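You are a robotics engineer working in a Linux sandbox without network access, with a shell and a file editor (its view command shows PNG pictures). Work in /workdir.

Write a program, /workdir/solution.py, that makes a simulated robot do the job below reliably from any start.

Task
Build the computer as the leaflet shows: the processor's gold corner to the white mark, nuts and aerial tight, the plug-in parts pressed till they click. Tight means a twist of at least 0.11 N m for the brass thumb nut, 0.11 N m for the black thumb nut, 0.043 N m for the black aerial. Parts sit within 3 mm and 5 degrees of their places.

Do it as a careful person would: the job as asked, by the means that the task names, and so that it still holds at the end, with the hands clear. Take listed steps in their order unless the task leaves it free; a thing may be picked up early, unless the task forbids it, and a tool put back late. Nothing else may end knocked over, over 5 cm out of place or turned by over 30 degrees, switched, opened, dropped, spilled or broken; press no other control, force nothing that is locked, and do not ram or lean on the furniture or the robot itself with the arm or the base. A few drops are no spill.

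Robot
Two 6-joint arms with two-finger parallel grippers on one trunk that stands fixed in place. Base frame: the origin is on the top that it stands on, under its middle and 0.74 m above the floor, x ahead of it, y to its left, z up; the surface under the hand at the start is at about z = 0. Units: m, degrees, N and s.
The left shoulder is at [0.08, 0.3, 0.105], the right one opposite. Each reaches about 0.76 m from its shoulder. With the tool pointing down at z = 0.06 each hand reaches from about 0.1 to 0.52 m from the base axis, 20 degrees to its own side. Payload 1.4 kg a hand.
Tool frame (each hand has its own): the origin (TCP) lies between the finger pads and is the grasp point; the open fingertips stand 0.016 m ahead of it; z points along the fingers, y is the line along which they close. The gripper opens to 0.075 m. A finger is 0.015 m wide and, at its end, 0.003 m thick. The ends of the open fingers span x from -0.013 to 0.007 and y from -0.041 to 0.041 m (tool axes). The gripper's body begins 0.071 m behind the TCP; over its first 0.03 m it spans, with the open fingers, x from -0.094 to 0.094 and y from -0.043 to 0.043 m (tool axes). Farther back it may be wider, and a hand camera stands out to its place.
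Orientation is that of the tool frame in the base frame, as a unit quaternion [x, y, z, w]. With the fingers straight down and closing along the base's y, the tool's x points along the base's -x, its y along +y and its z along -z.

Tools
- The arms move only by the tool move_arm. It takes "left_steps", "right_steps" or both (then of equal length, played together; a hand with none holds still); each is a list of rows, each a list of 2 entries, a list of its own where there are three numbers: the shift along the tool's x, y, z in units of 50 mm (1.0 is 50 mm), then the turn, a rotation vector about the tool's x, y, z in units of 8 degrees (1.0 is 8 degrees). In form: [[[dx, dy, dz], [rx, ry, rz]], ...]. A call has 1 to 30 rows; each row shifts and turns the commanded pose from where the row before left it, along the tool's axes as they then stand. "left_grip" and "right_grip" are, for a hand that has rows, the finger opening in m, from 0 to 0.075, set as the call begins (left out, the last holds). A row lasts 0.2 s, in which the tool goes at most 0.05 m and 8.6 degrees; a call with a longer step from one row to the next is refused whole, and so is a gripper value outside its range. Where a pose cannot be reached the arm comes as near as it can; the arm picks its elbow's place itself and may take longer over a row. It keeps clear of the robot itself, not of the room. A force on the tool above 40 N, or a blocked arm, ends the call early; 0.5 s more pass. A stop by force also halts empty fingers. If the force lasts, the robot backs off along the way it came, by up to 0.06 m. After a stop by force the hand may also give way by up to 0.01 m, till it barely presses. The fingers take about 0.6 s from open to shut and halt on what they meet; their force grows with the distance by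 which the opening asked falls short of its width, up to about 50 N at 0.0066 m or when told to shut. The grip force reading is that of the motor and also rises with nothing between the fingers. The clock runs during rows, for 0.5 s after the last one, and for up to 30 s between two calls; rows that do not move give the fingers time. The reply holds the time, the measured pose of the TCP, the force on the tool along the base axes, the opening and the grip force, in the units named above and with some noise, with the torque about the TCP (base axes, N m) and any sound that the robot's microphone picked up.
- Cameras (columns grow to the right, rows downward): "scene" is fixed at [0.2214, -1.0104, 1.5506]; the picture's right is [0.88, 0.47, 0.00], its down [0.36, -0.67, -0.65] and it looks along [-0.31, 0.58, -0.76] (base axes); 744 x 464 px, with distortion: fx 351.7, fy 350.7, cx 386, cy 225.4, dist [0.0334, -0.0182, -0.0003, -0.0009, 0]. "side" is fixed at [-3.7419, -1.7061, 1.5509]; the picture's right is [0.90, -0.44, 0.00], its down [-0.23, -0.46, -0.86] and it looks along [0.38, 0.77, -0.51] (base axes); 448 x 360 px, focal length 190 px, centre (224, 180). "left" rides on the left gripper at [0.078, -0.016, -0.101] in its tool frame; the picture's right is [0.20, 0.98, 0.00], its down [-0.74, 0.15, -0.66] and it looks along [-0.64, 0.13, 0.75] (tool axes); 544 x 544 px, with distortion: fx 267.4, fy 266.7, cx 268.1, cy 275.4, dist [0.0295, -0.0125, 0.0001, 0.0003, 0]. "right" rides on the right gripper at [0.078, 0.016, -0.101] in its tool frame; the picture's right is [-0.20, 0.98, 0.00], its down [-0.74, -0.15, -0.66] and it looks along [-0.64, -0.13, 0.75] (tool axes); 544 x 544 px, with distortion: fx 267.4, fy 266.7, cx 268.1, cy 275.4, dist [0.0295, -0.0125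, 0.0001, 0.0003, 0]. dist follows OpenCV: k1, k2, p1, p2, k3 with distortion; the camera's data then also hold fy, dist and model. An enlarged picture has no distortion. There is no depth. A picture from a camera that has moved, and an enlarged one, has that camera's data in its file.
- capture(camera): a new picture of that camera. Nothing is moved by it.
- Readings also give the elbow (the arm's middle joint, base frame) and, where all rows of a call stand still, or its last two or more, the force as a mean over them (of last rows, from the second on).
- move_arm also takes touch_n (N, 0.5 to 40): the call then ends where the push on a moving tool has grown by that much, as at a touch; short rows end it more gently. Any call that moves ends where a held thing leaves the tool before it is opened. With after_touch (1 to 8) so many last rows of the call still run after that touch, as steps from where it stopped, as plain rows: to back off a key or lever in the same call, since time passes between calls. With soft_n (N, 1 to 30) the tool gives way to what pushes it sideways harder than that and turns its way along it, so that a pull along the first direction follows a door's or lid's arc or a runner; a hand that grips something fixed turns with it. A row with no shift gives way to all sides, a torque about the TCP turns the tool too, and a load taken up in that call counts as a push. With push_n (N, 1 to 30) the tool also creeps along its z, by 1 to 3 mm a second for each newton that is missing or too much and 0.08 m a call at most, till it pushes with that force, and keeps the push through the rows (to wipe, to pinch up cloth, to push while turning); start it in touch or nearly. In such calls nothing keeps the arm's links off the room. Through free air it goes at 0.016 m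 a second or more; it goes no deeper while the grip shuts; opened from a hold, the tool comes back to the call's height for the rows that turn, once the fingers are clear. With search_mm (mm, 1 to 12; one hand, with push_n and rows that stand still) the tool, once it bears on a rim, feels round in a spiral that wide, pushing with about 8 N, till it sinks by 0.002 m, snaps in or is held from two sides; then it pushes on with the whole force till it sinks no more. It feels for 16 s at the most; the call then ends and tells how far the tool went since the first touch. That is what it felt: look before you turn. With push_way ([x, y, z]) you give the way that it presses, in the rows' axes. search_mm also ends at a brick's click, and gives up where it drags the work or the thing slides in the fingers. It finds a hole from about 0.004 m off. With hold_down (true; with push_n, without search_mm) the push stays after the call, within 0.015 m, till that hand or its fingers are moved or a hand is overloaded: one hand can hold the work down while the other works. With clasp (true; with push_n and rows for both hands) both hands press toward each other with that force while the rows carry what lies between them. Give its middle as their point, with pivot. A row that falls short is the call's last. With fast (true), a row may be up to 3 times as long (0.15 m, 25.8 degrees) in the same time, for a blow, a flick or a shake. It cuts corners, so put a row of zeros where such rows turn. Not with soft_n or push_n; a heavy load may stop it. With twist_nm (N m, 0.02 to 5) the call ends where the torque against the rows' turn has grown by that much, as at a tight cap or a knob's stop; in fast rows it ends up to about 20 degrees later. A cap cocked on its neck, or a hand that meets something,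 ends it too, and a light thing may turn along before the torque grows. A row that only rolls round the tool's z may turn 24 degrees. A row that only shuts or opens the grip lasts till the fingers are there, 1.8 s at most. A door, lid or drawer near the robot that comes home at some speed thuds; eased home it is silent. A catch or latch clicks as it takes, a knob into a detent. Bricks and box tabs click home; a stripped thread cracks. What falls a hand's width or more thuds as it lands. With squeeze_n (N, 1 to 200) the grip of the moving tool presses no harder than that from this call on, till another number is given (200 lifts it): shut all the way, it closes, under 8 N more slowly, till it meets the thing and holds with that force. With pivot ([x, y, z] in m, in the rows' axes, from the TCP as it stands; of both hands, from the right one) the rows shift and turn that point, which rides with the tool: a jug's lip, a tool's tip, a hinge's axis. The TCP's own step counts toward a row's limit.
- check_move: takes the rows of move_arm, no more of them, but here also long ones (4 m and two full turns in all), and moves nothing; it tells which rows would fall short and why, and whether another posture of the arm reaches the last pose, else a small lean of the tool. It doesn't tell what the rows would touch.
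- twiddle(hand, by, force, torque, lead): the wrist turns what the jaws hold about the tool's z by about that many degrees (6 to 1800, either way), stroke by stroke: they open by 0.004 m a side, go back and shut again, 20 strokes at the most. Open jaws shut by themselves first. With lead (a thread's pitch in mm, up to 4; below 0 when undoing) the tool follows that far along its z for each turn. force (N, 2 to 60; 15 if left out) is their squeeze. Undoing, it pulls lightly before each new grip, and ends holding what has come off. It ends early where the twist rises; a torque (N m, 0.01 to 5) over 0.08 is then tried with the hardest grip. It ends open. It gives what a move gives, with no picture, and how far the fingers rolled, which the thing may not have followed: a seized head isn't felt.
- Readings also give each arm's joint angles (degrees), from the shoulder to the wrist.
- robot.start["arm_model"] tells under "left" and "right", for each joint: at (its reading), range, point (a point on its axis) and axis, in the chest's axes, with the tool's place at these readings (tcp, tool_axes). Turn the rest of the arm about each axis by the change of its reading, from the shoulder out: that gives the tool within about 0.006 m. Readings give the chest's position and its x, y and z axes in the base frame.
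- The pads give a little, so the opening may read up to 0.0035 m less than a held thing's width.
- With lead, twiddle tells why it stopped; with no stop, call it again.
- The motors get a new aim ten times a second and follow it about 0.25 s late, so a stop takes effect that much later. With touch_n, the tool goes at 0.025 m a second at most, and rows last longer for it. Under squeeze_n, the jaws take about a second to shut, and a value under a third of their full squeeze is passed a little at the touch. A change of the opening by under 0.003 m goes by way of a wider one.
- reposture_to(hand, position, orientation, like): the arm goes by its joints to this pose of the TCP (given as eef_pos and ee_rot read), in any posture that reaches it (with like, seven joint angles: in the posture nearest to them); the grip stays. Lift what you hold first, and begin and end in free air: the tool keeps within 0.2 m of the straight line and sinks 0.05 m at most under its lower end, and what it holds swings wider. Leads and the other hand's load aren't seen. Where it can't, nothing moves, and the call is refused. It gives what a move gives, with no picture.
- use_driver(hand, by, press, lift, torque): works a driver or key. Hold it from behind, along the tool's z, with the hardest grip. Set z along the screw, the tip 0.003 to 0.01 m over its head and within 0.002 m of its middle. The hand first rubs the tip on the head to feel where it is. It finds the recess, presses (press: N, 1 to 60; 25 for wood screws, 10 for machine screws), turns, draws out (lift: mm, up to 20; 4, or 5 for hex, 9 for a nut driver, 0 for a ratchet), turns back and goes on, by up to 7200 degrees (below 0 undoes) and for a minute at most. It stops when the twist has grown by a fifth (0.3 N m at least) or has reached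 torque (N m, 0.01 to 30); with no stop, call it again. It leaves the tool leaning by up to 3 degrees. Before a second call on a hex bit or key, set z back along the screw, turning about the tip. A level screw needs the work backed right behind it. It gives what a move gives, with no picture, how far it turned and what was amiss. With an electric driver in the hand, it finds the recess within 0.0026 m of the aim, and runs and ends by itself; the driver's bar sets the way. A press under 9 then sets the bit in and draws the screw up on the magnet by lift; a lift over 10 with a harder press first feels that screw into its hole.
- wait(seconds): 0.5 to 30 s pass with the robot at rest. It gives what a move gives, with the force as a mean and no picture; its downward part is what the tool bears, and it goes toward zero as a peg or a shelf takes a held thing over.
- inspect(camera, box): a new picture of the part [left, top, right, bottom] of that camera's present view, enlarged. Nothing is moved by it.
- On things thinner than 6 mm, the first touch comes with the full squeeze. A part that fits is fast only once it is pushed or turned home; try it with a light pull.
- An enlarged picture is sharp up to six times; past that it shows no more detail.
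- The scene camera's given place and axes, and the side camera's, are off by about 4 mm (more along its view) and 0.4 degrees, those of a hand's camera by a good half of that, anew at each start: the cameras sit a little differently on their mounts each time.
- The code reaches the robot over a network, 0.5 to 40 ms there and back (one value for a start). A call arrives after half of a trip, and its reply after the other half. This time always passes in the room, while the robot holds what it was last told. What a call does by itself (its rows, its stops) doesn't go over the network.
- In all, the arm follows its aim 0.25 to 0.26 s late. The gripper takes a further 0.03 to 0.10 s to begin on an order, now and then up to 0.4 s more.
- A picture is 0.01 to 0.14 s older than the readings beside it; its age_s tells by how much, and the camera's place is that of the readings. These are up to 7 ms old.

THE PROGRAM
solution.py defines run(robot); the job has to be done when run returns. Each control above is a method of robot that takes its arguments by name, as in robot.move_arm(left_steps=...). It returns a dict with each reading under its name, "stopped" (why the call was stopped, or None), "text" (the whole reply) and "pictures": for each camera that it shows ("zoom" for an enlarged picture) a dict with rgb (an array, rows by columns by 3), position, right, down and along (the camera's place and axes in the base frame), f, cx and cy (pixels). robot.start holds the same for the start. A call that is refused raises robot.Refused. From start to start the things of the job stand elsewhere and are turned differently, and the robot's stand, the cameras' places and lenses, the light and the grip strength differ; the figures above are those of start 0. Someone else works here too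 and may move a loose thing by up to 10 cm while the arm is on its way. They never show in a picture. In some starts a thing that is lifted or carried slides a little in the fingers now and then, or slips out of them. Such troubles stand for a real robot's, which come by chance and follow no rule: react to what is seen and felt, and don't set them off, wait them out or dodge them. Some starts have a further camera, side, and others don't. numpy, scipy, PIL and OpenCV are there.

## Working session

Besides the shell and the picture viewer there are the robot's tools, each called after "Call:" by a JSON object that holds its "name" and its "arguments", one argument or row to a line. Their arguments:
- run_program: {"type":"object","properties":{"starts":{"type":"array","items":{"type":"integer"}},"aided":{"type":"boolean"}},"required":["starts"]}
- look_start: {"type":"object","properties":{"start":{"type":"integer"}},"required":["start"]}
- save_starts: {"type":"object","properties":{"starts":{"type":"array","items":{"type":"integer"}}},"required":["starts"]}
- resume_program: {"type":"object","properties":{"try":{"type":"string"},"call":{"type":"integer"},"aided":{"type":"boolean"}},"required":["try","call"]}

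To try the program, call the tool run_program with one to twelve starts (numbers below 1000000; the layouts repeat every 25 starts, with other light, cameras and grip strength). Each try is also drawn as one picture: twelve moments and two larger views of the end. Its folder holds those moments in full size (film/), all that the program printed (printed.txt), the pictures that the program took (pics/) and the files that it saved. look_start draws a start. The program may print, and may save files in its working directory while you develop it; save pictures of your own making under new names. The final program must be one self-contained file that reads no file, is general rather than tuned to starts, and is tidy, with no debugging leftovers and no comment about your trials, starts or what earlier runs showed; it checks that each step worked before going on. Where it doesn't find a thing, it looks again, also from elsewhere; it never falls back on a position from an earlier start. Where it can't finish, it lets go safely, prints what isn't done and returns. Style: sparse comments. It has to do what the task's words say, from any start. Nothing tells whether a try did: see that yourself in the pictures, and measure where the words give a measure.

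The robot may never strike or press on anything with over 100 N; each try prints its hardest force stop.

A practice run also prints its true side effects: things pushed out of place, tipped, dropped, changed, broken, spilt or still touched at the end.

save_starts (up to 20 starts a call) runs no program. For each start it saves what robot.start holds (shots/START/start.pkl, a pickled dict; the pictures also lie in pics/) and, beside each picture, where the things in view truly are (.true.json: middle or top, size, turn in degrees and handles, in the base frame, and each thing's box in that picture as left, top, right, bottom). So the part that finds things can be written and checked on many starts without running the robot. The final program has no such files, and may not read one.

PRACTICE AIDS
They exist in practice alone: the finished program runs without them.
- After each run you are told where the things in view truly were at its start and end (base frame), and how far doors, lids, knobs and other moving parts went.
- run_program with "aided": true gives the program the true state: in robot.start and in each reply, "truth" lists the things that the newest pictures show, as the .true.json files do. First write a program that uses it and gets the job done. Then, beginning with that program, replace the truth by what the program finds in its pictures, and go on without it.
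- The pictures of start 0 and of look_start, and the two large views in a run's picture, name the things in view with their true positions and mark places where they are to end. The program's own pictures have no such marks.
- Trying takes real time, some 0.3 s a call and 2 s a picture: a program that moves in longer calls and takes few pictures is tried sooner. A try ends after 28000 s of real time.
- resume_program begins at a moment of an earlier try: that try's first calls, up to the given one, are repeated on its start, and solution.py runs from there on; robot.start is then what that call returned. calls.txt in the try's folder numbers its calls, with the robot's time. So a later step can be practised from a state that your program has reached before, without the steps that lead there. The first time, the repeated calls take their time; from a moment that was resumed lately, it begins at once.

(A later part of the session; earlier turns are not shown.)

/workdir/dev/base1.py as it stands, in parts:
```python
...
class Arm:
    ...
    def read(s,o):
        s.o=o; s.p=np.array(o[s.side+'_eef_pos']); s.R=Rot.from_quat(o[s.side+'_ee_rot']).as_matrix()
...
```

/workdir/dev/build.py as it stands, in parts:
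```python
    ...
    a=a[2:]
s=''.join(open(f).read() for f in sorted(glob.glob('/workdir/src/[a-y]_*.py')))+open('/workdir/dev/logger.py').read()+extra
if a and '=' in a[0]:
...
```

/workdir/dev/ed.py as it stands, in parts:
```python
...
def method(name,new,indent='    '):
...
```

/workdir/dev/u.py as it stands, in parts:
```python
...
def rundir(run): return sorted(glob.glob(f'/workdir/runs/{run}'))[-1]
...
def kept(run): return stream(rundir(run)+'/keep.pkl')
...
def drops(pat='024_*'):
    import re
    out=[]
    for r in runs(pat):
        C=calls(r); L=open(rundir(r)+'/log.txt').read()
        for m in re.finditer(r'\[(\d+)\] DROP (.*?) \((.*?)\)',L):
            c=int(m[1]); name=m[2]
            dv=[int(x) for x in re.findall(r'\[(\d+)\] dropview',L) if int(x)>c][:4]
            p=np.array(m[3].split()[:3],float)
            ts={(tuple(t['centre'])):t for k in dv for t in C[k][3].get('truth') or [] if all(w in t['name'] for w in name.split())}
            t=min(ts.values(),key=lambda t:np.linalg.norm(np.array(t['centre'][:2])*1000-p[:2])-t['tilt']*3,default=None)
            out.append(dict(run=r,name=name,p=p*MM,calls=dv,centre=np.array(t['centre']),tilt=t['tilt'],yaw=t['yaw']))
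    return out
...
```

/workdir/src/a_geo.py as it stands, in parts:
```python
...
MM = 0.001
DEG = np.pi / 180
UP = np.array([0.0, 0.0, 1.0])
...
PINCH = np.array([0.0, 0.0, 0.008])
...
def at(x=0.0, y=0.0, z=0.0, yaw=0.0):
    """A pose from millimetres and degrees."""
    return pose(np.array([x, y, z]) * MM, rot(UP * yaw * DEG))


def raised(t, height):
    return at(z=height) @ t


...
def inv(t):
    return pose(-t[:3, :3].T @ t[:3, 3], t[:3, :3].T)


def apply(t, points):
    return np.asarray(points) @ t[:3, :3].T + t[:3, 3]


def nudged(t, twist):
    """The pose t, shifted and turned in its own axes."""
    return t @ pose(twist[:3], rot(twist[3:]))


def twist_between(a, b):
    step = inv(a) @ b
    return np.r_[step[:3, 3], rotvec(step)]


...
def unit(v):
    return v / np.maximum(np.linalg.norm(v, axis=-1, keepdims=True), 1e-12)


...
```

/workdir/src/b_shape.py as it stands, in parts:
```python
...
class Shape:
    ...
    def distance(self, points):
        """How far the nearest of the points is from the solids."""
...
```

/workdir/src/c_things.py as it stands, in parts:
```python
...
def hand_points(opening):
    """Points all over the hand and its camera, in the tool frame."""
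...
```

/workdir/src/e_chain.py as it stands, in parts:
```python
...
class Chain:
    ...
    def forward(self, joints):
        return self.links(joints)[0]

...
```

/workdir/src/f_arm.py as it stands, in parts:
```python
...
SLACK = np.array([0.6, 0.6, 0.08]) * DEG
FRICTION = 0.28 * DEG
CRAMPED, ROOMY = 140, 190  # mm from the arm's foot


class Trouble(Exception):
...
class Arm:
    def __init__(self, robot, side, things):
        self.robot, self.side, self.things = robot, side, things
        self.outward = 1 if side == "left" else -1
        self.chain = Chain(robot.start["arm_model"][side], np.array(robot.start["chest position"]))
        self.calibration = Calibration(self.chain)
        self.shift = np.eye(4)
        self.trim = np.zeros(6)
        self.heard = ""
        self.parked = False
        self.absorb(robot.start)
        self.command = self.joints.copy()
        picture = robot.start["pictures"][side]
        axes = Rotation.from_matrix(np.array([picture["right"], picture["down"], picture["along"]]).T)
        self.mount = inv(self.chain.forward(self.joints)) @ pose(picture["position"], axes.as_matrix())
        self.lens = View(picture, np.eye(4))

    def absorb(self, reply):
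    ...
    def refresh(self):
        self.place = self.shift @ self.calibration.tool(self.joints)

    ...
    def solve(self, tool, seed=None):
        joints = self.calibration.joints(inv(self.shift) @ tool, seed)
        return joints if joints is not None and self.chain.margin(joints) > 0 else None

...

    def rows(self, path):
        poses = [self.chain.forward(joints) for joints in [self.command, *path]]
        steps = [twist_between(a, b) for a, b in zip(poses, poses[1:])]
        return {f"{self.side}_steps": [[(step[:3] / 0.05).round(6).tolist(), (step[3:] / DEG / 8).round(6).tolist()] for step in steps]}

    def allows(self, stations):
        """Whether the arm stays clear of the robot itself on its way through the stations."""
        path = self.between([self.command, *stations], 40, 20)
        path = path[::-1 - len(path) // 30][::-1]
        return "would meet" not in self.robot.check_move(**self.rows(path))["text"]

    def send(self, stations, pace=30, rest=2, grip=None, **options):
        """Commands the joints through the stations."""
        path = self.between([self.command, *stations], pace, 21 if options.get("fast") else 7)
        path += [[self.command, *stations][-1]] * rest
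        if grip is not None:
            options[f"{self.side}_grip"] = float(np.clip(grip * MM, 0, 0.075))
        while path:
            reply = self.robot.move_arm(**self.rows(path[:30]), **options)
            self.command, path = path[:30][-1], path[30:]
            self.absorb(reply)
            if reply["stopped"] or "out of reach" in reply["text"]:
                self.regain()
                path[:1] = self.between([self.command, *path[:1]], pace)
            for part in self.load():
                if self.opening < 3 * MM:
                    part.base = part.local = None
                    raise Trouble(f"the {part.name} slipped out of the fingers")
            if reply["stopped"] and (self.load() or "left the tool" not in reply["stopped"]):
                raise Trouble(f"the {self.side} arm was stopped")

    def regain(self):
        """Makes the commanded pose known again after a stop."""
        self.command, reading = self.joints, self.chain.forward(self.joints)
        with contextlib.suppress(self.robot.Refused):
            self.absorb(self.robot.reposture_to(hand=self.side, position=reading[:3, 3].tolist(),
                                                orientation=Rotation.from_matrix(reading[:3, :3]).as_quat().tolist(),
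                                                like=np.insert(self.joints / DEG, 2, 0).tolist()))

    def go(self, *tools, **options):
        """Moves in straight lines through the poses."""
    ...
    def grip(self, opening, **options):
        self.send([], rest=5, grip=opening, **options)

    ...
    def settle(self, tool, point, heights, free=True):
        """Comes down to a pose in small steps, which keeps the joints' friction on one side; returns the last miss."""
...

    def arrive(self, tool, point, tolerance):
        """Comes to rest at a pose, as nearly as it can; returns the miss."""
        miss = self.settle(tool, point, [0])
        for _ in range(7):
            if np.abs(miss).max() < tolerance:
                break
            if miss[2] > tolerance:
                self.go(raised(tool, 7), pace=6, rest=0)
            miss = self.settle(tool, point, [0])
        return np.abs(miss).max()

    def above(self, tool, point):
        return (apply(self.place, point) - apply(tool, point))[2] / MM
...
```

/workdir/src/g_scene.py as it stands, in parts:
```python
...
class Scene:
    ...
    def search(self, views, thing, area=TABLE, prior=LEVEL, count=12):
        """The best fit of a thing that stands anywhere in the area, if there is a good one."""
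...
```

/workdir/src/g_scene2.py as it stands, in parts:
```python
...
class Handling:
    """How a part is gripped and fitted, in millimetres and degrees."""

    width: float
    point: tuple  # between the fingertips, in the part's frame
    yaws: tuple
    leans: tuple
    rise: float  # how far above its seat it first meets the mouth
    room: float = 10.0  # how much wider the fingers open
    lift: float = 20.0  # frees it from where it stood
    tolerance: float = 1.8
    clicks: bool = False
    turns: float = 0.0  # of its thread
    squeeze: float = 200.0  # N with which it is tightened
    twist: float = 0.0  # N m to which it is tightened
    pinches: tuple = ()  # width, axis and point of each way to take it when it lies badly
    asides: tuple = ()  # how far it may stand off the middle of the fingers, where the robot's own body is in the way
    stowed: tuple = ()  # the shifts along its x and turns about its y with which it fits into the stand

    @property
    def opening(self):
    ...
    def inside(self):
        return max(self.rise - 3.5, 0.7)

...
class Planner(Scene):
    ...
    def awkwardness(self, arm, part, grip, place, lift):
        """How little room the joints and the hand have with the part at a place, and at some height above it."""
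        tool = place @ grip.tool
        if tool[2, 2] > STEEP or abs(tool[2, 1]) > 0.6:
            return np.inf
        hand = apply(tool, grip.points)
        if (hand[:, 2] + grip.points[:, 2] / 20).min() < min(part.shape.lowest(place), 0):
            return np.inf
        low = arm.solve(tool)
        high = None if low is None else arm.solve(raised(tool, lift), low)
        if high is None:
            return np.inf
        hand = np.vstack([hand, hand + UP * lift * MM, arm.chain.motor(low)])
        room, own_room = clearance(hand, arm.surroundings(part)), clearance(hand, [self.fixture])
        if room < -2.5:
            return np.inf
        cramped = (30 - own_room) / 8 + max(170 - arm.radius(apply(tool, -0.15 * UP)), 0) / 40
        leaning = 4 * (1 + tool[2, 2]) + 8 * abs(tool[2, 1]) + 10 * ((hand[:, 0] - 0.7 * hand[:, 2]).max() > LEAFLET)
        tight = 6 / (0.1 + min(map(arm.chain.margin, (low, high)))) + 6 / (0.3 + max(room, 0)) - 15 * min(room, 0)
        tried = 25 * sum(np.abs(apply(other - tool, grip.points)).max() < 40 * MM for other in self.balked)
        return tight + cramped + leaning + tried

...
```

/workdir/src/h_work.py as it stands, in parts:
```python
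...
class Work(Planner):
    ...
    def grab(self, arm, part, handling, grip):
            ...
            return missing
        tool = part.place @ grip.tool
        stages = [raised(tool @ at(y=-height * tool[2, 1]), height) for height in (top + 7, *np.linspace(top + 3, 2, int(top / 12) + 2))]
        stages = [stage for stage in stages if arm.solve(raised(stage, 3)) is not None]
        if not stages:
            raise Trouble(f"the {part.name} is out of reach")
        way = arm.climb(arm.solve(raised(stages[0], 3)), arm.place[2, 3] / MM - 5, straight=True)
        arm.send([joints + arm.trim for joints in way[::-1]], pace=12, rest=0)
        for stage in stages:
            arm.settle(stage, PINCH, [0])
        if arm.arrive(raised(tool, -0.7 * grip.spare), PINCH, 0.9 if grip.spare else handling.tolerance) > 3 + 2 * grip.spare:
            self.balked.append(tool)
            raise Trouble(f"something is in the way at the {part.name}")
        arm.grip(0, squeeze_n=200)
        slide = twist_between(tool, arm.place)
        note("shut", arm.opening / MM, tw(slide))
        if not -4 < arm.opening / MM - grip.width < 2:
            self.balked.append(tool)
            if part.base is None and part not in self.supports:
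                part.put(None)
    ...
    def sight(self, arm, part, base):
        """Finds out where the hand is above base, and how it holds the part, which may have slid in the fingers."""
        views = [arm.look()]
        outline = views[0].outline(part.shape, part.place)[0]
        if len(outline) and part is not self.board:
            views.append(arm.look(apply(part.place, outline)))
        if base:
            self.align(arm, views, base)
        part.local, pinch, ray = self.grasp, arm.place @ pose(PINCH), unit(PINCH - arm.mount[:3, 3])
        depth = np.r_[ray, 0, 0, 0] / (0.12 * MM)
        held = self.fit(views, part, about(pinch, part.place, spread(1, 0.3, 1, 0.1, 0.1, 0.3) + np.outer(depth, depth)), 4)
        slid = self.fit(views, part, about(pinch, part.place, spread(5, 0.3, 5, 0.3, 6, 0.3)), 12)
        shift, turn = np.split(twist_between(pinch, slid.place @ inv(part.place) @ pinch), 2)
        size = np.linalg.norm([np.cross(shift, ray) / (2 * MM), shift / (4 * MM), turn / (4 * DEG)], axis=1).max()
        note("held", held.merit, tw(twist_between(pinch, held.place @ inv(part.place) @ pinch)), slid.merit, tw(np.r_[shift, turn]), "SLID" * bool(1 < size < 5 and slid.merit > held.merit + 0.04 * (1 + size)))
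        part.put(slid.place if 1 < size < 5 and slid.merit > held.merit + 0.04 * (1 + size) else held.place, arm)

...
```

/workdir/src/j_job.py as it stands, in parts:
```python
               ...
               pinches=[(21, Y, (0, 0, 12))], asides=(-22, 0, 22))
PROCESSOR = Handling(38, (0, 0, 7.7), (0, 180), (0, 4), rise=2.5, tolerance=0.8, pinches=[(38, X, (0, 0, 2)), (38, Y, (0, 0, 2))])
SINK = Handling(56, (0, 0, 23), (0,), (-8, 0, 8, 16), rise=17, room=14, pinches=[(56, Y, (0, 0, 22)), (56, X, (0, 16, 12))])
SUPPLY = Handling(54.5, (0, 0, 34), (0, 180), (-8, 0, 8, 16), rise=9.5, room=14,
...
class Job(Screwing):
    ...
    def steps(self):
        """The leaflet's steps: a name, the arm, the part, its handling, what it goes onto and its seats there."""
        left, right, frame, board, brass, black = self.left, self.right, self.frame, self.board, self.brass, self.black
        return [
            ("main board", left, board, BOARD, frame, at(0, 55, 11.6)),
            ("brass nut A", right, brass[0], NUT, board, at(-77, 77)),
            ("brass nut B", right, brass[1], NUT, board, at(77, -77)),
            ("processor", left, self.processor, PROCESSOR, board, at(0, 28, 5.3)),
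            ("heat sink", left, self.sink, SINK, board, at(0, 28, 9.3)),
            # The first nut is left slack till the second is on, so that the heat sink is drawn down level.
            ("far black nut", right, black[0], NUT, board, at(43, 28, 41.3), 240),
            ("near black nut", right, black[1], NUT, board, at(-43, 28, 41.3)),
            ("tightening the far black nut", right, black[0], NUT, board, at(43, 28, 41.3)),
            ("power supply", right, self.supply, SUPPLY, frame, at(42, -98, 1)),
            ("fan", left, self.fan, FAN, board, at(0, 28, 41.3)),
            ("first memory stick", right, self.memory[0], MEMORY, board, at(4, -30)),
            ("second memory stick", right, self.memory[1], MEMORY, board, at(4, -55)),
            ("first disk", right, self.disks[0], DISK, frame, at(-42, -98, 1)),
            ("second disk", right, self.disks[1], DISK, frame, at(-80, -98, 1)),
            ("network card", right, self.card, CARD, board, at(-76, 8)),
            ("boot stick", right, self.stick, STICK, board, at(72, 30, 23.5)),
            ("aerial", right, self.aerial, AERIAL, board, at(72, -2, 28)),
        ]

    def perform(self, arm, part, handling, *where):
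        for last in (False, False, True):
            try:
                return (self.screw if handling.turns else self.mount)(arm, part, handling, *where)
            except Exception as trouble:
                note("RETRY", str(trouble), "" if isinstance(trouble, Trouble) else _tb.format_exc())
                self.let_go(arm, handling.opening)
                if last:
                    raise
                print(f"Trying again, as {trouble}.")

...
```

```bash
cd /workdir; for s in 100 110; do W=150 dev/lg 035_start$s "far black" | sed '/RETRY/q' | awk '$2=="stroke"{n++; if(n>6 && n%8>1) next} {print}' | tail -32; done; sed -n '/===== brass nut A/,/RETRY/p' runs/035_start103/log.txt | cut -c1-170 | tail -18
```

```text
[762] spot black nut 0.79 0.61 (0.93 0.61 0.08 0.03 0.03 -0.03)
[768] shut 18.4 (-0.19 0.28 0.1 -0.07 0.54 -0.14)
[775] base 0.76 0.77 (1.09 -1.84 1.72 0.25 0.23 0.42)
[775] held 0.49 (0.2 0.02 0.06 -0.01 0.02 0.04) 0.61 (1.46 0.3 -1.76 -0.07 0.86 0.04) 
[779] base 0.7 0.7 (-0.2 0.25 -0.04 -0.01 0.09 -0.01)
[779] held 0.5 (0.2 0.02 0.08 0 0.03 0.01) 0.59 (1.43 0.31 -1.69 -0.04 0.86 0.02) 
[779] TRUE  (393 83 86) yaw -88.0 tilt 1 (79 94) 
[785]   press 2.5 (-1.2 -1.93 13.29) (-0.88 0.83 0.25) (3.9 3.9 1.6)
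[786]   press 2.5 (-1.57 -1.49 13) (-0.79 0.78 -0.01) (0.5 0.8 3.4)
[787]   press 2.5 (-1.38 -1.67 12.88) (-0.98 0.82 0.01) (-3 -2.6 1.4)
[788]   press 2.5 (-0.21 -0.19 9.95) (-1.08 1.02 -0.05) (-3 -2.5 -0.6)
[789]   press 2.5 (-0.03 -0.64 6.41) (-1.31 1.16 -0.11) (0.1 0.5 0.3)
[792]   press 2.5 (-0.22 -0.86 4.31) (-1.4 1.24 0) (9.6 8.9 6.2)
[793] TRUE  (394 82 73) yaw -89.0 tilt 0 (65 80) 
[794]   stroke 79.55 (0.34 0.61 1.7) 18.8 (0.5 -1.6 0.8) -0.03
[795]   stroke -119.51 (4.05 5.89 7.62) 29.8 (3.4 2.7 2.9) 0.07
[804]   stroke 119.39 (0.02 0.23 7.92) 18.8 (-1.8 -4.4 0.5) 0.02
[805]   stroke -119.34 (0.47 0.34 10.52) 29.8 (5.5 5.4 3) 0.12
[814]   stroke 120.0 (8.21 5.65 11.9) 0.0 (7.1 8.8 6) 0.01
[815]   stroke -120.06 (0.4 0.89 15.54) 30.0 (5 4.1 1.8) 0.04
[825]   stroke -119.54 (-1.01 -1.51 7.48) 29.7 (-2.6 -2.2 -0.2) 0.04
[834]   stroke 119.61 (6.97 6.24 9.77) 0.0 (-3 -4.2 -0.9) 0.03
[865]   stroke -120.0 (-1.17 -0.26 12.68) 30.4 (8 6.4 3.6) -0.01
[874]   stroke 120.04 (6.8 5.43 10.97) 0.0 (0.1 -0.3 -0.6) 0.06
[905]   stroke -119.78 (0.32 -0.27 9.22) 30.0 (-9 -7.1 -4.2) 0.06
[914]   stroke 119.9 (7.61 5.41 11.32) 0.0 (-1 -2 0) 0.05
[945]   stroke -119.73 (1.1 0.43 13.53) 30.0 (-9.3 -8.2 -3.7) -0.0
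[954]   stroke 119.85 (8.31 5.69 11.85) 0.4 (6 6.2 2.9) -0.12
[985]   stroke -120.19 (-1.4 -1.36 11.43) 30.0 (-3.5 -2.8 -1.8) 0.01
[994] TRUE 2357 (394 82 71) yaw -17.0 tilt 0 (64 79) 
[1000] tighten (0 0.04) (-0.01 0.02 -0.01 -0.02) 0.0
[1000] RETRY there is nothing on the stud 
[672] held 0.56 (0.34 -0.03 0.15 0.01 -0.01 -0.04) 0.72 (1.57 0.22 -1.58 0.12 0.54 -0.07) 
[676] base 0.66 0.67 (0.02 -0.16 -0.14 0.03 -0.02 0.02)
[676] held 0.57 (0.34 -0.02 0.15 0.01 -0.01 -0.03) 0.73 (1.56 0.23 -1.59 0.1 0.55 -0.06) 
[676] TRUE  (395 83 88) yaw 35.0 tilt 0 (80 95) 
[685]   press 2.5 (0.31 -0.57 5.58) (-0.57 0.09 0.03) (-1.9 -1.8 -0.9)
[688]   press 2.5 (0.6 -0.02 4.22) (-0.09 -0.14 -0.14) (-2.5 -2.5 0.3)
[689] TRUE  (393 84 73) yaw 35.0 tilt 0 (65 80) 
[690]   stroke 69.44 (-3.51 -4.9 -8.14) 18.9 (5.6 6.6 0.7) -0.06
[691]   stroke -109.51 (-0.31 1.74 6.23) 29.9 (7.8 6.2 4.2) 0.05
[693]   stroke 109.17 (-4.54 -6 -10.72) 20.2 (5 7.5 1.2) -0.07
[694]   stroke -109.33 (0.23 0.6 5.93) 30.2 (2.8 3.4 3.7) 0.1
[696]   stroke 109.38 (-4.06 -3.19 -6.19) 19.0 (10.7 14.2 2) -0.19
[697]   stroke -109.56 (2.94 2.51 7.66) 30.2 (-1.4 1 1.7) 0.09
[703]   stroke -109.45 (0.15 0.99 4.14) 30.5 (6 4.9 3.3) 0.04
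[708]   stroke 109.86 (-5.12 -8.03 -16.63) 19.6 (-2.1 -2.3 -4.6) -0.08
[716]   stroke -109.64 (1.12 1.97 9.66) 29.9 (4.2 4 3.7) 0.05
[725]   stroke 109.76 (-5.58 -9.16 -11.46) 18.7 (8 11.5 1.6) -0.08
[756]   stroke -109.61 (4.21 4.67 18.95) 30.2 (1.9 1.8 2.5) 0.07
[765]   stroke 109.97 (0.41 -1.65 -3.38) 0.0 (3.2 2.5 0.8) -0.11
[793]   stroke -109.19 (1.73 1.47 16.11) 29.8 (4.9 5.1 3.1) 0.08
[799]   stroke 109.29 (-1.38 -3.67 -8.59) 20.0 (-2.8 -5.9 -1.7) -0.07
[830]   stroke -108.77 (0.9 2.09 15.31) 29.9 (5.8 4.7 4.4) 0.04
[839]   stroke 109.95 (1.41 0.71 3.69) 0.0 (6.5 7.8 3.5) -0.07
[849] TRUE 2260 (393 84 69) yaw -65.0 tilt 0 (62 77) 
[855] tighten (0.12 0.11) (-0.04 0.01 0.06 0.1) 18.1
[876] TRUE 2458 (393 84 69) yaw 110.0 tilt 0 (61 76) 
[882] tighten (0.11 0.13) (-0.01 -0.05 -0.03 0.05) 18.1
[884]   stroke -109.17 (1.9 2.63 17.18) 29.8 (1 1.4 2.9) 0.02
[893]   stroke 109.65 (2.95 0.79 3.51) 0.0 (4.3 5.2 1.6) -0.05
[903] TRUE 2656 (393 84 69) yaw 40.0 tilt 0 (61 76) 
[909] tighten (0.08 0.08) (0 0.03 0.03 0.01) 0.0
[909] RETRY there is nothing on the stud 
[140]   settle 0 (-7.26 -5.54 9.18) (-2.11 2.67 2.48) (-1 -0.8 0)
[141] >> move_arm 179.9 None right hand out of reach, approached as far as the arm can: row 4 (row 4: the arm would meet the robot's body; short by 0.004 m and 2.0 degree
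[142]   settle 0 (-8.82 -4.72 8.5) (-1.62 2.67 2.29) (1.2 0.5 -0.6)
[143] >> move_arm 182.0 None right hand out of reach, approached as far as the arm can: row 4 (row 4: the arm would meet the robot's body; short by 0.003 m and 1.0 degree
[144]   settle 0 (-9.65 -3.3 7.93) (-1.17 2.33 2.22) (-1.5 -1.6 -0.2)
[145] >> move_arm 184.2 None right hand out of reach, approached as far as the arm can: row 5 (row 5: the arm would meet the robot's body; short by 0.004 m and 1.0 degree
[146]   settle 0 (-9.07 -2.95 6.86) (-1.14 1.83 2.45) (1 2.7 -2.1)
[147] >> move_arm 186.7 None right hand out of reach, approached as far as the arm can: row 6 (row 6: the arm would meet the robot's body; short by 0.004 m and 1.0 degree
[148]   settle 0 (-3.25 -5.74 -1.46) (-1.79 -0.19 1.35) (2.2 0 -1.4)
[149] >> move_arm 188.8 None right hand out of reach, approached as far as the arm can: row 4 (row 4: the arm would meet the robot's body; short by 0.004 m and 1.0 degree
[150]   settle 0 (-1.37 -5.38 -3.28) (-1.62 -0.03 1.95) (-0.5 0.3 -0.2)
[151] >> move_arm 190.8 None right hand out of reach, approached as far as the arm can: row 4 (row 4: the arm would meet the robot's body; short by 0.003 m and 1.0 degree
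[153] >> move_arm 193.0 None right hand out of reach, approached as far as the arm can: row 5 (row 5: the arm would meet the robot's body; short by 0.004 m and 1.0 degree
[154]   settle 0 (0.36 -3.44 -3.97) (-1.36 0.27 2.8) (-1.3 -0.1 0.3)
[155] >> move_arm 195.1 None right hand out of reach, approached as far as the arm can: row 4 (row 4: the arm would meet the robot's body; short by 0.004 m and 1.0 degree
[157] >> move_arm 196.9 None right hand out of reach, approached as far as the arm can: row 3 (row 3: the arm would meet the robot's body; short by 0.005 m and 2.0 degree
[158]   settle 0 (1 -3.69 -3.85) (-1.66 0.32 3.34) (-1.4 -1.4 -0.6)
[158] RETRY something is in the way at the brass nut 
```

```bash
cd /workdir; python - <<'E'
import sys; sys.path.insert(0,'/workdir/dev'); from ed import *
sub('''FRICTION = 0.28 * DEG
''','''FRICTION = 0.28 * DEG
ROW_GRAIN = np.repeat([0.1 * MM, 0.01 * DEG], 3)
ROW_UNITS = np.repeat([50 * MM, 8 * DEG], 3)
''')
sub('''        self.command = self.joints.copy()
''','''        self.command, self.aim = self.joints, self.chain.forward(self.joints)
''')
method('rows','''    def rows(self, path):
        """The rows along a path and the pose that they add up to; the robot rounds them, so each makes up for the last."""
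        rows, aim = [], self.aim
        for last, joints in zip([self.command, *path], path):
            step = (twist_between(aim, self.chain.forward(joints)) / ROW_GRAIN).round() * ROW_GRAIN * (not np.allclose(last, joints))
            rows.append((step / ROW_UNITS).reshape(2, 3).tolist())
            aim = nudged(aim, step)
        return {f"{self.side}_steps": rows}, aim
''')
sub('check_move(**self.rows(path))','check_move(**self.rows(path)[0])')
sub('''            reply = self.robot.move_arm(**self.rows(path[:30]), **options)
            self.command, path = path[:30][-1], path[30:]
''','''            rows, aim = self.rows(path[:30])
            reply = self.robot.move_arm(**rows, **options)
            self.command, self.aim, path = path[:30][-1], aim, path[30:]
''')
method('regain','''    def regain(self):
        """Makes the commanded pose known again, as a stop of either arm resets it."""
        self.command, self.aim = self.joints, self.chain.forward(self.joints)
        with contextlib.suppress(self.robot.Refused):
            self.absorb(self.robot.reposture_to(hand=self.side, position=self.aim[:3, 3].tolist(),
                                                orientation=Rotation.from_matrix(self.aim[:3, :3]).as_quat().tolist(),
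                                                like=np.insert(self.joints / DEG, 2, 0).tolist()))
''')
sub('''        self.shift = np.eye(4)
        self.refresh()
        goal = self.solve(tool)
''','''        if self.parked:
            self.regain()
        self.shift = np.eye(4)
        self.refresh()
        goal = self.solve(tool)
''')
method('arrive','''    def arrive(self, tool, point, tolerance):
        """Comes to rest at a pose, as nearly as it can without bearing on anything; returns the miss."""
        miss, sunk = self.settle(tool, point, [0]), 0
        for _ in range(7):
            sunk -= miss[2]
            if np.abs(miss).max() < tolerance or sunk > 14:
                break
            if miss[2] > tolerance:
                self.go(raised(tool, 7), pace=6, rest=0)
            miss = self.settle(tool, point, [0])
        return np.abs(miss).max()
''')
sub('''        for stage in stages:
            arm.settle(stage, PINCH, [0])
        if arm.arrive(raised(tool, -0.7 * grip.spare), PINCH, 0.9 if grip.spare else handling.tolerance) > 3 + 2 * grip.spare:
''','''        arm.arrive(stages[0], PINCH, 2.5)
        if (any(arm.settle(stage, PINCH, [0])[2] < -6 for stage in stages[1:])
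                or arm.arrive(raised(tool, -0.7 * grip.spare), PINCH, 0.9 if grip.spare else handling.tolerance) > 3 + 2 * grip.spare):
''')
sub('''        low = arm.solve(tool)
        high = None if''','''        way_in = (apply(tool, hand_points(grip.opening * MM)) + UP * height * MM for height in range(6, 40, 6))
        if grip.spare and min(part.shape.distance(apply(inv(place), points)) for points in way_in) < 0.5 * MM:
            return np.inf
        low = arm.solve(tool)
        high = None if''')
sub('''(-8, 0, 8, 16), rise=17, room=14, pinches=[(56, Y, (0, 0, 22)), (56, X, (0, 16, 12))])''','''(-24, -16, -8, 0, 8, 16), rise=17, room=14, pinches=[(56, Y, (0, 0, 22)), (56, X, (0, 21, 14))])''')
sub('''Handling(38, (0, 0, 7.7), (0, 180), (0, 4), rise=2.5, tolerance=0.8, pinches''','''Handling(38, (0, 0, 8.4), (0, 180), (0, 4), rise=3.2, tolerance=0.8, depth=2.0,
                     pinches''')
sub('''    tolerance: float = 1.8
''','''    tolerance: float = 1.8
    depth: float = 0.12  # how far its size in the picture may correct its distance from the camera
''')
sub('max(self.rise - 3.5, 0.7)','max(self.rise - 3.5, 1.6)')
sub('/ (0.12 * MM)','/ (self.handlings[part].depth * MM)')
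sub('at(0, 28, 5.3)','at(0.2, 28.3, 5.4)')
sub('for last in (False, False, True):','for tries_left in range(4, -1, -1):')
sub('''                if last:
''','''                if not tries_left:
''')
E
grep -n "way_in" -B8 -A4 src/g_scene2.py | head -30; for s in 101 102; do grep -B1 -A3 SLID runs/035_start$s/log.txt | grep -v settle | cut -c1-150; done | head -50; W=120 dev/lg 035_start106 "brass nut B" | sed '/stroke/q' |  awk '$2=="press"{n++; if(n%6!=1) next} $2!="press"{n=0} {print}' | grep -v base
```

```text
125-    def awkwardness(self, arm, part, grip, place, lift):
126-        """How little room the joints and the hand have with the part at a place, and at some height above it."""
127-        tool = place @ grip.tool
128-        if tool[2, 2] > STEEP or abs(tool[2, 1]) > 0.6:
129-            return np.inf
130-        hand = apply(tool, grip.points)
131-        if (hand[:, 2] + grip.points[:, 2] / 20).min() < min(part.shape.lowest(place), 0):
132-            return np.inf
133:        way_in = (apply(tool, hand_points(grip.opening * MM)) + UP * height * MM for height in range(6, 40, 6))
134:        if grip.spare and min(part.shape.distance(apply(inv(place), points)) for points in way_in) < 0.5 * MM:
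135-            return np.inf
136-        low = arm.solve(tool)
137-        high = None if low is None else arm.solve(raised(tool, lift), low)
138-        if high is None:
[885] base 0.67 0.67 (-1.07 -0.52 0.76 0.02 0.51 0.26)
[885] held 0.44 (-0.13 0.02 -0.42 0.04 0.16 0.47) 0.98 (3.41 0.07 8.26 -0.02 0.99 0.25) SLID
[889] base 0.67 0.67 (-0.88 -0.93 0.22 0.03 0.07 0.1)
[889] held 0.42 (-0.14 0.02 -0.44 0.03 0.19 0.46) 0.98 (3.39 0.07 8.25 -0.01 0.97 0.24) SLID
[889] TRUE  (309 -99 87) yaw -90.0 tilt 1 (37 137) 
--
[977] base 0.7 0.7 (0.49 -0.9 1.75 0.1 -0.13 0.28)
[977] held 0.31 (0.94 0.37 0.65 0.02 0.09 -0.52) 0.47 (0.05 0.2 3.38 -0.09 3.96 -0.23) SLID
[981] base 0.58 0.58 (-0.26 1.09 -0.68 -0.16 0.07 -0.18)
[981] held 0.41 (1.03 0.4 0.73 -0.07 0.08 -0.51) 0.52 (0.04 0.09 3.47 -0.06 4.01 -0.06) SLID
[981] TRUE  (267 63 66) yaw -90.0 tilt 1 (34 98) 
[997] base 0.67 0.66 (-1.34 -1.02 0.94 0.04 0.46 0.57)
[997] held 0.4 (-1.15 -0.02 -1.2 -0.03 0.07 0.83) 0.98 (3.05 0.2 6.19 -0.53 -0.41 0.28) SLID
[1001] base 0.67 0.67 (-0.06 0.24 -0.26 0.01 -0.01 0.09)
[1001] held 0.41 (-1.1 -0.02 -1.17 -0.03 0.07 0.87) 0.98 (3.04 0.2 6.22 -0.52 -0.41 0.3) SLID
[1001] TRUE  (309 -99 86) yaw -90.0 tilt 1 (36 136) 
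[205] ===== brass nut B 326.4
[205] arcs [(147, 27), (137, 27), (127, 27), (127, 37), (117, 37)]
[215] choose brass nut (2.3 6.7 6.4 1.8) (0 22 14.5 0 22 0) (-42 -3 141 63 77 33) (170.1 -490.52 0 0 0 -165) 606 4
[218] spot brass nut 0.93 0.83 (-1.02 0.35 0.92 -0.02 0.03 0.13)
[224] shut 18.5 (-0.75 -0.36 1.31 0.46 0.62 0.05)
[228] >> move_arm 365.1 stopped in row 29 (right hand): the held thing left the tool; the commanded pose is now the meas
[229] RETRY the brass nut slipped out of the fingers 
[232] arcs [(147, 27), (137, 27), (127, 27), (127, 37), (117, 37)]
[244] find brass nut 0.76 660 (183.55 -475.34 -2.63 -4.76 1.67 31.84)
[256] examine brass nut 0.84 661 (183.36 -473.57 0.01 0.32 0.13 31.71)
[258] choose brass nut (0.4 1.7) (0 0 14.5 0 -8 0) (-53 -4 132 47 89 0) 25 2
[261] spot brass nut 0.87 0.7 (0.58 -0.01 0.07 0 0.04 0)
[267] shut 19.4 (0.01 0.19 0.74 0.07 -0.02 -0.12)
[274] held 0.94 (0.04 -0.04 -0.04 -0.01 0.07 0.01) 0.94 (0.58 0.07 -0.8 -0.02 0.87 0) 
[278] held 0.94 (0.04 -0.03 -0.06 -0.01 0.05 0.01) 0.94 (0.54 0.07 -0.78 -0.07 0.72 0.01) 
[278] TRUE  (428 -24 48) yaw -62.0 tilt 0 (40 55) 
[287]   press 2.5 (-0.99 1.11 10.8) (-0.1 -0.13 0.43) (-9.8 -8.4 -1.4)
[293]   press 2.5 (0.38 0.57 11.34) (-0.3 0.18 0.2) (4.5 3.7 4.4)
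[299]   press 5.0 (0.19 0.12 10.86) (0.01 -0.34 0.09) (-0.6 -1.2 3.1)
[305]   press 2.5 (1.99 1.35 11.64) (0.02 -0.35 -0.45) (4.3 2.9 5.1)
[310] MISSED (0, 0)
[315] held 0.96 (0.04 -0.03 -0.06 -0.01 0.04 0.01) 0.94 (0.56 0.07 -0.79 -0.07 0.57 0.01) 
[315] TRUE  (427 -24 43) yaw -61.0 tilt 0 (35 50) 
[324]   press 2.5 (0.17 0.28 11.06) (0.05 -0.01 0.11) (-3.1 -2.5 0.5)
[330]   press 2.5 (0.58 0.32 11.01) (0.04 0.16 -0.04) (-1.5 -1.8 0.9)
[336]   press 5.0 (0.02 -0.07 10.68) (0.23 -0.13 -0.16) (-2.5 -0.9 3)
[342]   press 2.5 (1.74 1 11.07) (-0.24 0.35 -0.4) (4 2 3.7)
[347] MISSED (0, 0)
[352] held 0.93 (0.06 -0.03 -0.06 -0.01 0.03 0.01) 0.92 (0.58 0.07 -0.8 -0.08 0.55 0.01) 
[352] TRUE  (429 -23 50) yaw -61.0 tilt 1 (42 57) 
[361]   press 2.5 (1 1.01 11.43) (0.53 -0.62 -0.04) (2.4 2.3 4.5)
[367]   press 2.5 (1.92 0.46 11.78) (1.11 -1.37 0.06) (8.9 6.1 5.4)
[373]   press 5.0 (-0.39 -0.29 11.21) (0.82 -1 0.09) (4.2 3.6 5.3)
[379]   press 2.5 (0.86 0.85 11.44) (0.23 -0.27 -0.39) (1 -0.1 2.1)
[384] MISSED (np.float64(1.2), np.float64(0.0))
[389] held 0.96 (0.08 -0.03 -0.06 -0.01 -0.01 0.01) 0.95 (0.63 0.08 -0.84 -0.09 0.31 0.01) 
[389] TRUE  (428 -24 43) yaw -60.0 tilt 1 (35 50) 
[398]   press 2.5 (-0.54 0.23 11.22) (0.02 0.01 0.05) (2.8 0.4 3.2)
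[404]   press 2.5 (0.89 0.11 11.08) (-0.16 0.15 0.06) (3.6 1.2 4.2)
[410]   press 5.0 (0.14 -0.63 10.62) (-0.08 0.09 -0.04) (-7.7 -5.5 0.7)
[416]   press 2.5 (1.96 1.04 11.14) (-0.6 0.32 -0.4) (3.2 1.7 3.7)
[421] MISSED (np.float64(0.37082039324993693), np.float64(1.141267819554184))
[426] held 0.95 (0.13 -0.03 -0.04 -0.01 -0.03 0.01) 0.94 (0.68 0.07 -0.83 -0.09 0.16 0.01) 
[426] TRUE  (428 -22 49) yaw -59.0 tilt 1 (41 57) 
[438]   press 2.5 (-0.27 -0.12 2.85) (0.13 0.13 -0.06) (-1.8 -0.2 1.1)
[439] TRUE  (427 -22 31) yaw -58.0 tilt 0 (24 39) 
[440]   stroke 79.38 (0 1.19 -0.08) 19.1 (-3.4 -2.2 -0.4) -0.02
```

```bash
cd /workdir; cat > dev/t_enter.py <<'E'
from u import *
import re,sys,collections
D=collections.defaultdict(list)
for r in sum((runs(p) for p in sys.argv[1:]),[]):
    L=open(rundir(r)+'/log.txt').read().split('\n'); K={k['view']:k for k in kept(r) if k['tag']=='after'}
    step=None; cur=None
    def close():
        global cur
        if cur and cur['p']:
            P=np.array(cur['p']); D[cur['step']].append((r,cur['ray'],P,cur.get('missed',False)))
        cur=None
    for l in L:
        if '=====' in l: close(); step=' '.join(l.split()[2:-1])
        elif ' held ' in l:
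            close(); c=int(l[1:l.index(']')]); k=K.get(c)
            if k:
                P=[p for n,p,h in k['things'] if h][0]; ray=P[:3,3]-k['camera'][:3,3]; cur=dict(step=step,ray=ray,p=[])
        elif ' press ' in l and cur: cur['p'].append(np.array(re.search(r'\((.*?)\)',l)[1].split(),float))
        elif 'MISSED' in l and cur: cur['missed']=True
    close()
for s,v in D.items():
    rows=[]
    for r,ray,P,m in v:
        h=unit(ray[:2]); rows.append((P[-1,:2]@h,P[-1,:2]@[-h[1],h[0]],P[-1,2],len(P),m,P[0,2]))
    A=np.array(rows); ok=A[:,4]==0
    print(f'{s:20s} n={len(A)} missed={int(A[:,4].sum())} along {A[ok,0].mean():.2f}±{A[ok,0].std():.2f} across {A[ok,1].mean():.2f}±{A[ok,1].std():.2f} z {A[ok,2].mean():.2f}±{A[ok,2].std():.2f} corr {np.corrcoef(A[ok,0],A[ok,2])[0,1]:.2f} presses',sorted(A[ok,3].astype(int).tolist())[::-2][:7],'stuck z',A[A[:,3]>9,5].round(1)[:12])
E
cd dev; python t_enter.py '035_*' '022_*'
```

```text
main board           n=27 missed=3 along -0.08±0.52 across -0.09±0.46 z -0.38±0.79 corr 0.02 presses [10, 8, 6, 5, 5, 5, 5] stuck z [15.8 14.9 14.1 14. ]
brass nut A          n=30 missed=7 along 0.14±0.41 across -0.18±0.57 z 3.41±0.73 corr -0.39 presses [19, 9, 3, 2, 1, 1, 1] stuck z [10.9 10.6 11.  10.8 11.6 11.2 11.3]
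brass nut B          n=31 missed=9 along 0.42±0.39 across -0.13±0.47 z 3.00±0.37 corr 0.10 presses [20, 9, 4, 3, 2, 2, 2] stuck z [11.7 11.6 10.8 11.1 11.4 11.2 11.7 11.7 11.  10.7 10.7]
processor            n=28 missed=0 along -0.02±0.38 across 0.03±0.38 z 1.19±0.91 corr -0.24 presses [28, 28, 28, 28, 28, 28, 27] stuck z [1.5 1.9 1.3 3.  1.1 1.8 1.4 2.2 1.3 3.  1.  2.1]
heat sink            n=21 missed=0 along 0.03±0.48 across -0.21±0.58 z 0.13±0.29 corr 0.20 presses [11, 5, 5, 5, 5, 5, 5] stuck z [16.3]
far black nut        n=22 missed=1 along 0.17±0.41 across -0.09±0.40 z 3.67±0.68 corr -0.25 presses [21, 8, 6, 3, 3, 2, 1] stuck z [12.  12.1 12.7]
near black nut       n=22 missed=3 along 0.27±0.33 across -0.12±0.49 z 3.60±0.81 corr -0.34 presses [14, 7, 3, 2, 2, 2, 1] stuck z [12.5 11.8 11.5 13.2]
power supply         n=21 missed=1 along 0.06±0.40 across 0.08±0.32 z 1.38±0.78 corr 0.07 presses [7, 6, 5, 5, 4, 4, 4] stuck z [12.5]
fan                  n=20 missed=1 along 0.22±0.32 across -0.22±0.37 z 0.51±0.21 corr -0.04 presses [25, 19, 18, 13, 10, 3, 3] stuck z [7.  7.3 7.5 7.1 6.6 7.2 7.1 7.1 7.  7.3]
first memory stick   n=18 missed=0 along 0.22±0.42 across 0.14±0.35 z -0.58±0.50 corr -0.42 presses [6, 6, 5, 5, 5, 5, 4] stuck z []
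second memory stick  n=24 missed=6 along 0.49±0.58 across 0.13±0.35 z 0.13±1.29 corr -0.11 presses [15, 8, 8, 5, 5, 5, 5] stuck z [3.8 3.2 7.  6.9 6.9 6.5 6.4]
first disk           n=31 missed=14 along 0.39±0.44 across 0.04±0.40 z -0.35±0.52 corr -0.11 presses [9, 7, 6, 5, 5, 4, 3] stuck z [16.5 16.6 16.5 16.7 16.5 16.8 16.6 17.  16.2 16.  16.  16. ]
second disk          n=17 missed=0 along 0.07±0.34 across -0.01±0.36 z -0.65±0.50 corr -0.06 presses [13, 8, 5, 4, 4, 3, 2] stuck z [19.2]
network card         n=18 missed=2 along 0.02±0.92 across -0.09±0.70 z 0.24±1.05 corr -0.22 presses [27, 22, 5, 5, 3, 3, 2] stuck z [9.1 8.8 8.6 8.3 7.5 8.6]
boot stick           n=15 missed=0 along 1.04±0.44 across -0.04±0.30 z 0.10±0.49 corr 0.43 presses [17, 17, 17, 17, 17, 17, 10] stuck z [8.2 9.6 7.6 7.9 7.7 7.5 7.9 6.8 6.4 7.1 6.8 6.8]
aerial               n=15 missed=0 along 0.19±1.00 across -0.24±0.63 z 2.56±0.57 corr -0.00 presses [10, 5, 3, 2, 1, 1, 1] stuck z [8.9]
```

```bash
cd /workdir && ls && wc -l src/*.py && ls runs | tail -15
```

```text
dev
pics
py
runs
shots
solution.py
src
src_bak_0310
src_bak_0610
start0
tmp
    99 src/a_geo.py
   200 src/b_shape.py
   161 src/c_things.py
   228 src/d_vision.py
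    94 src/d_vision2.py
   133 src/e_chain.py
   285 src/f_arm.py
   192 src/g_scene.py
   214 src/g_scene2.py
   240 src/h_work.py
   145 src/i_screw.py
    87 src/j_job.py
  2078 total
034_start33
034_start45
034_start53
035_start100
035_start101
035_start102
035_start103
035_start104
035_start105
035_start106
035_start107
035_start108
035_start109
035_start110
035_start111
```

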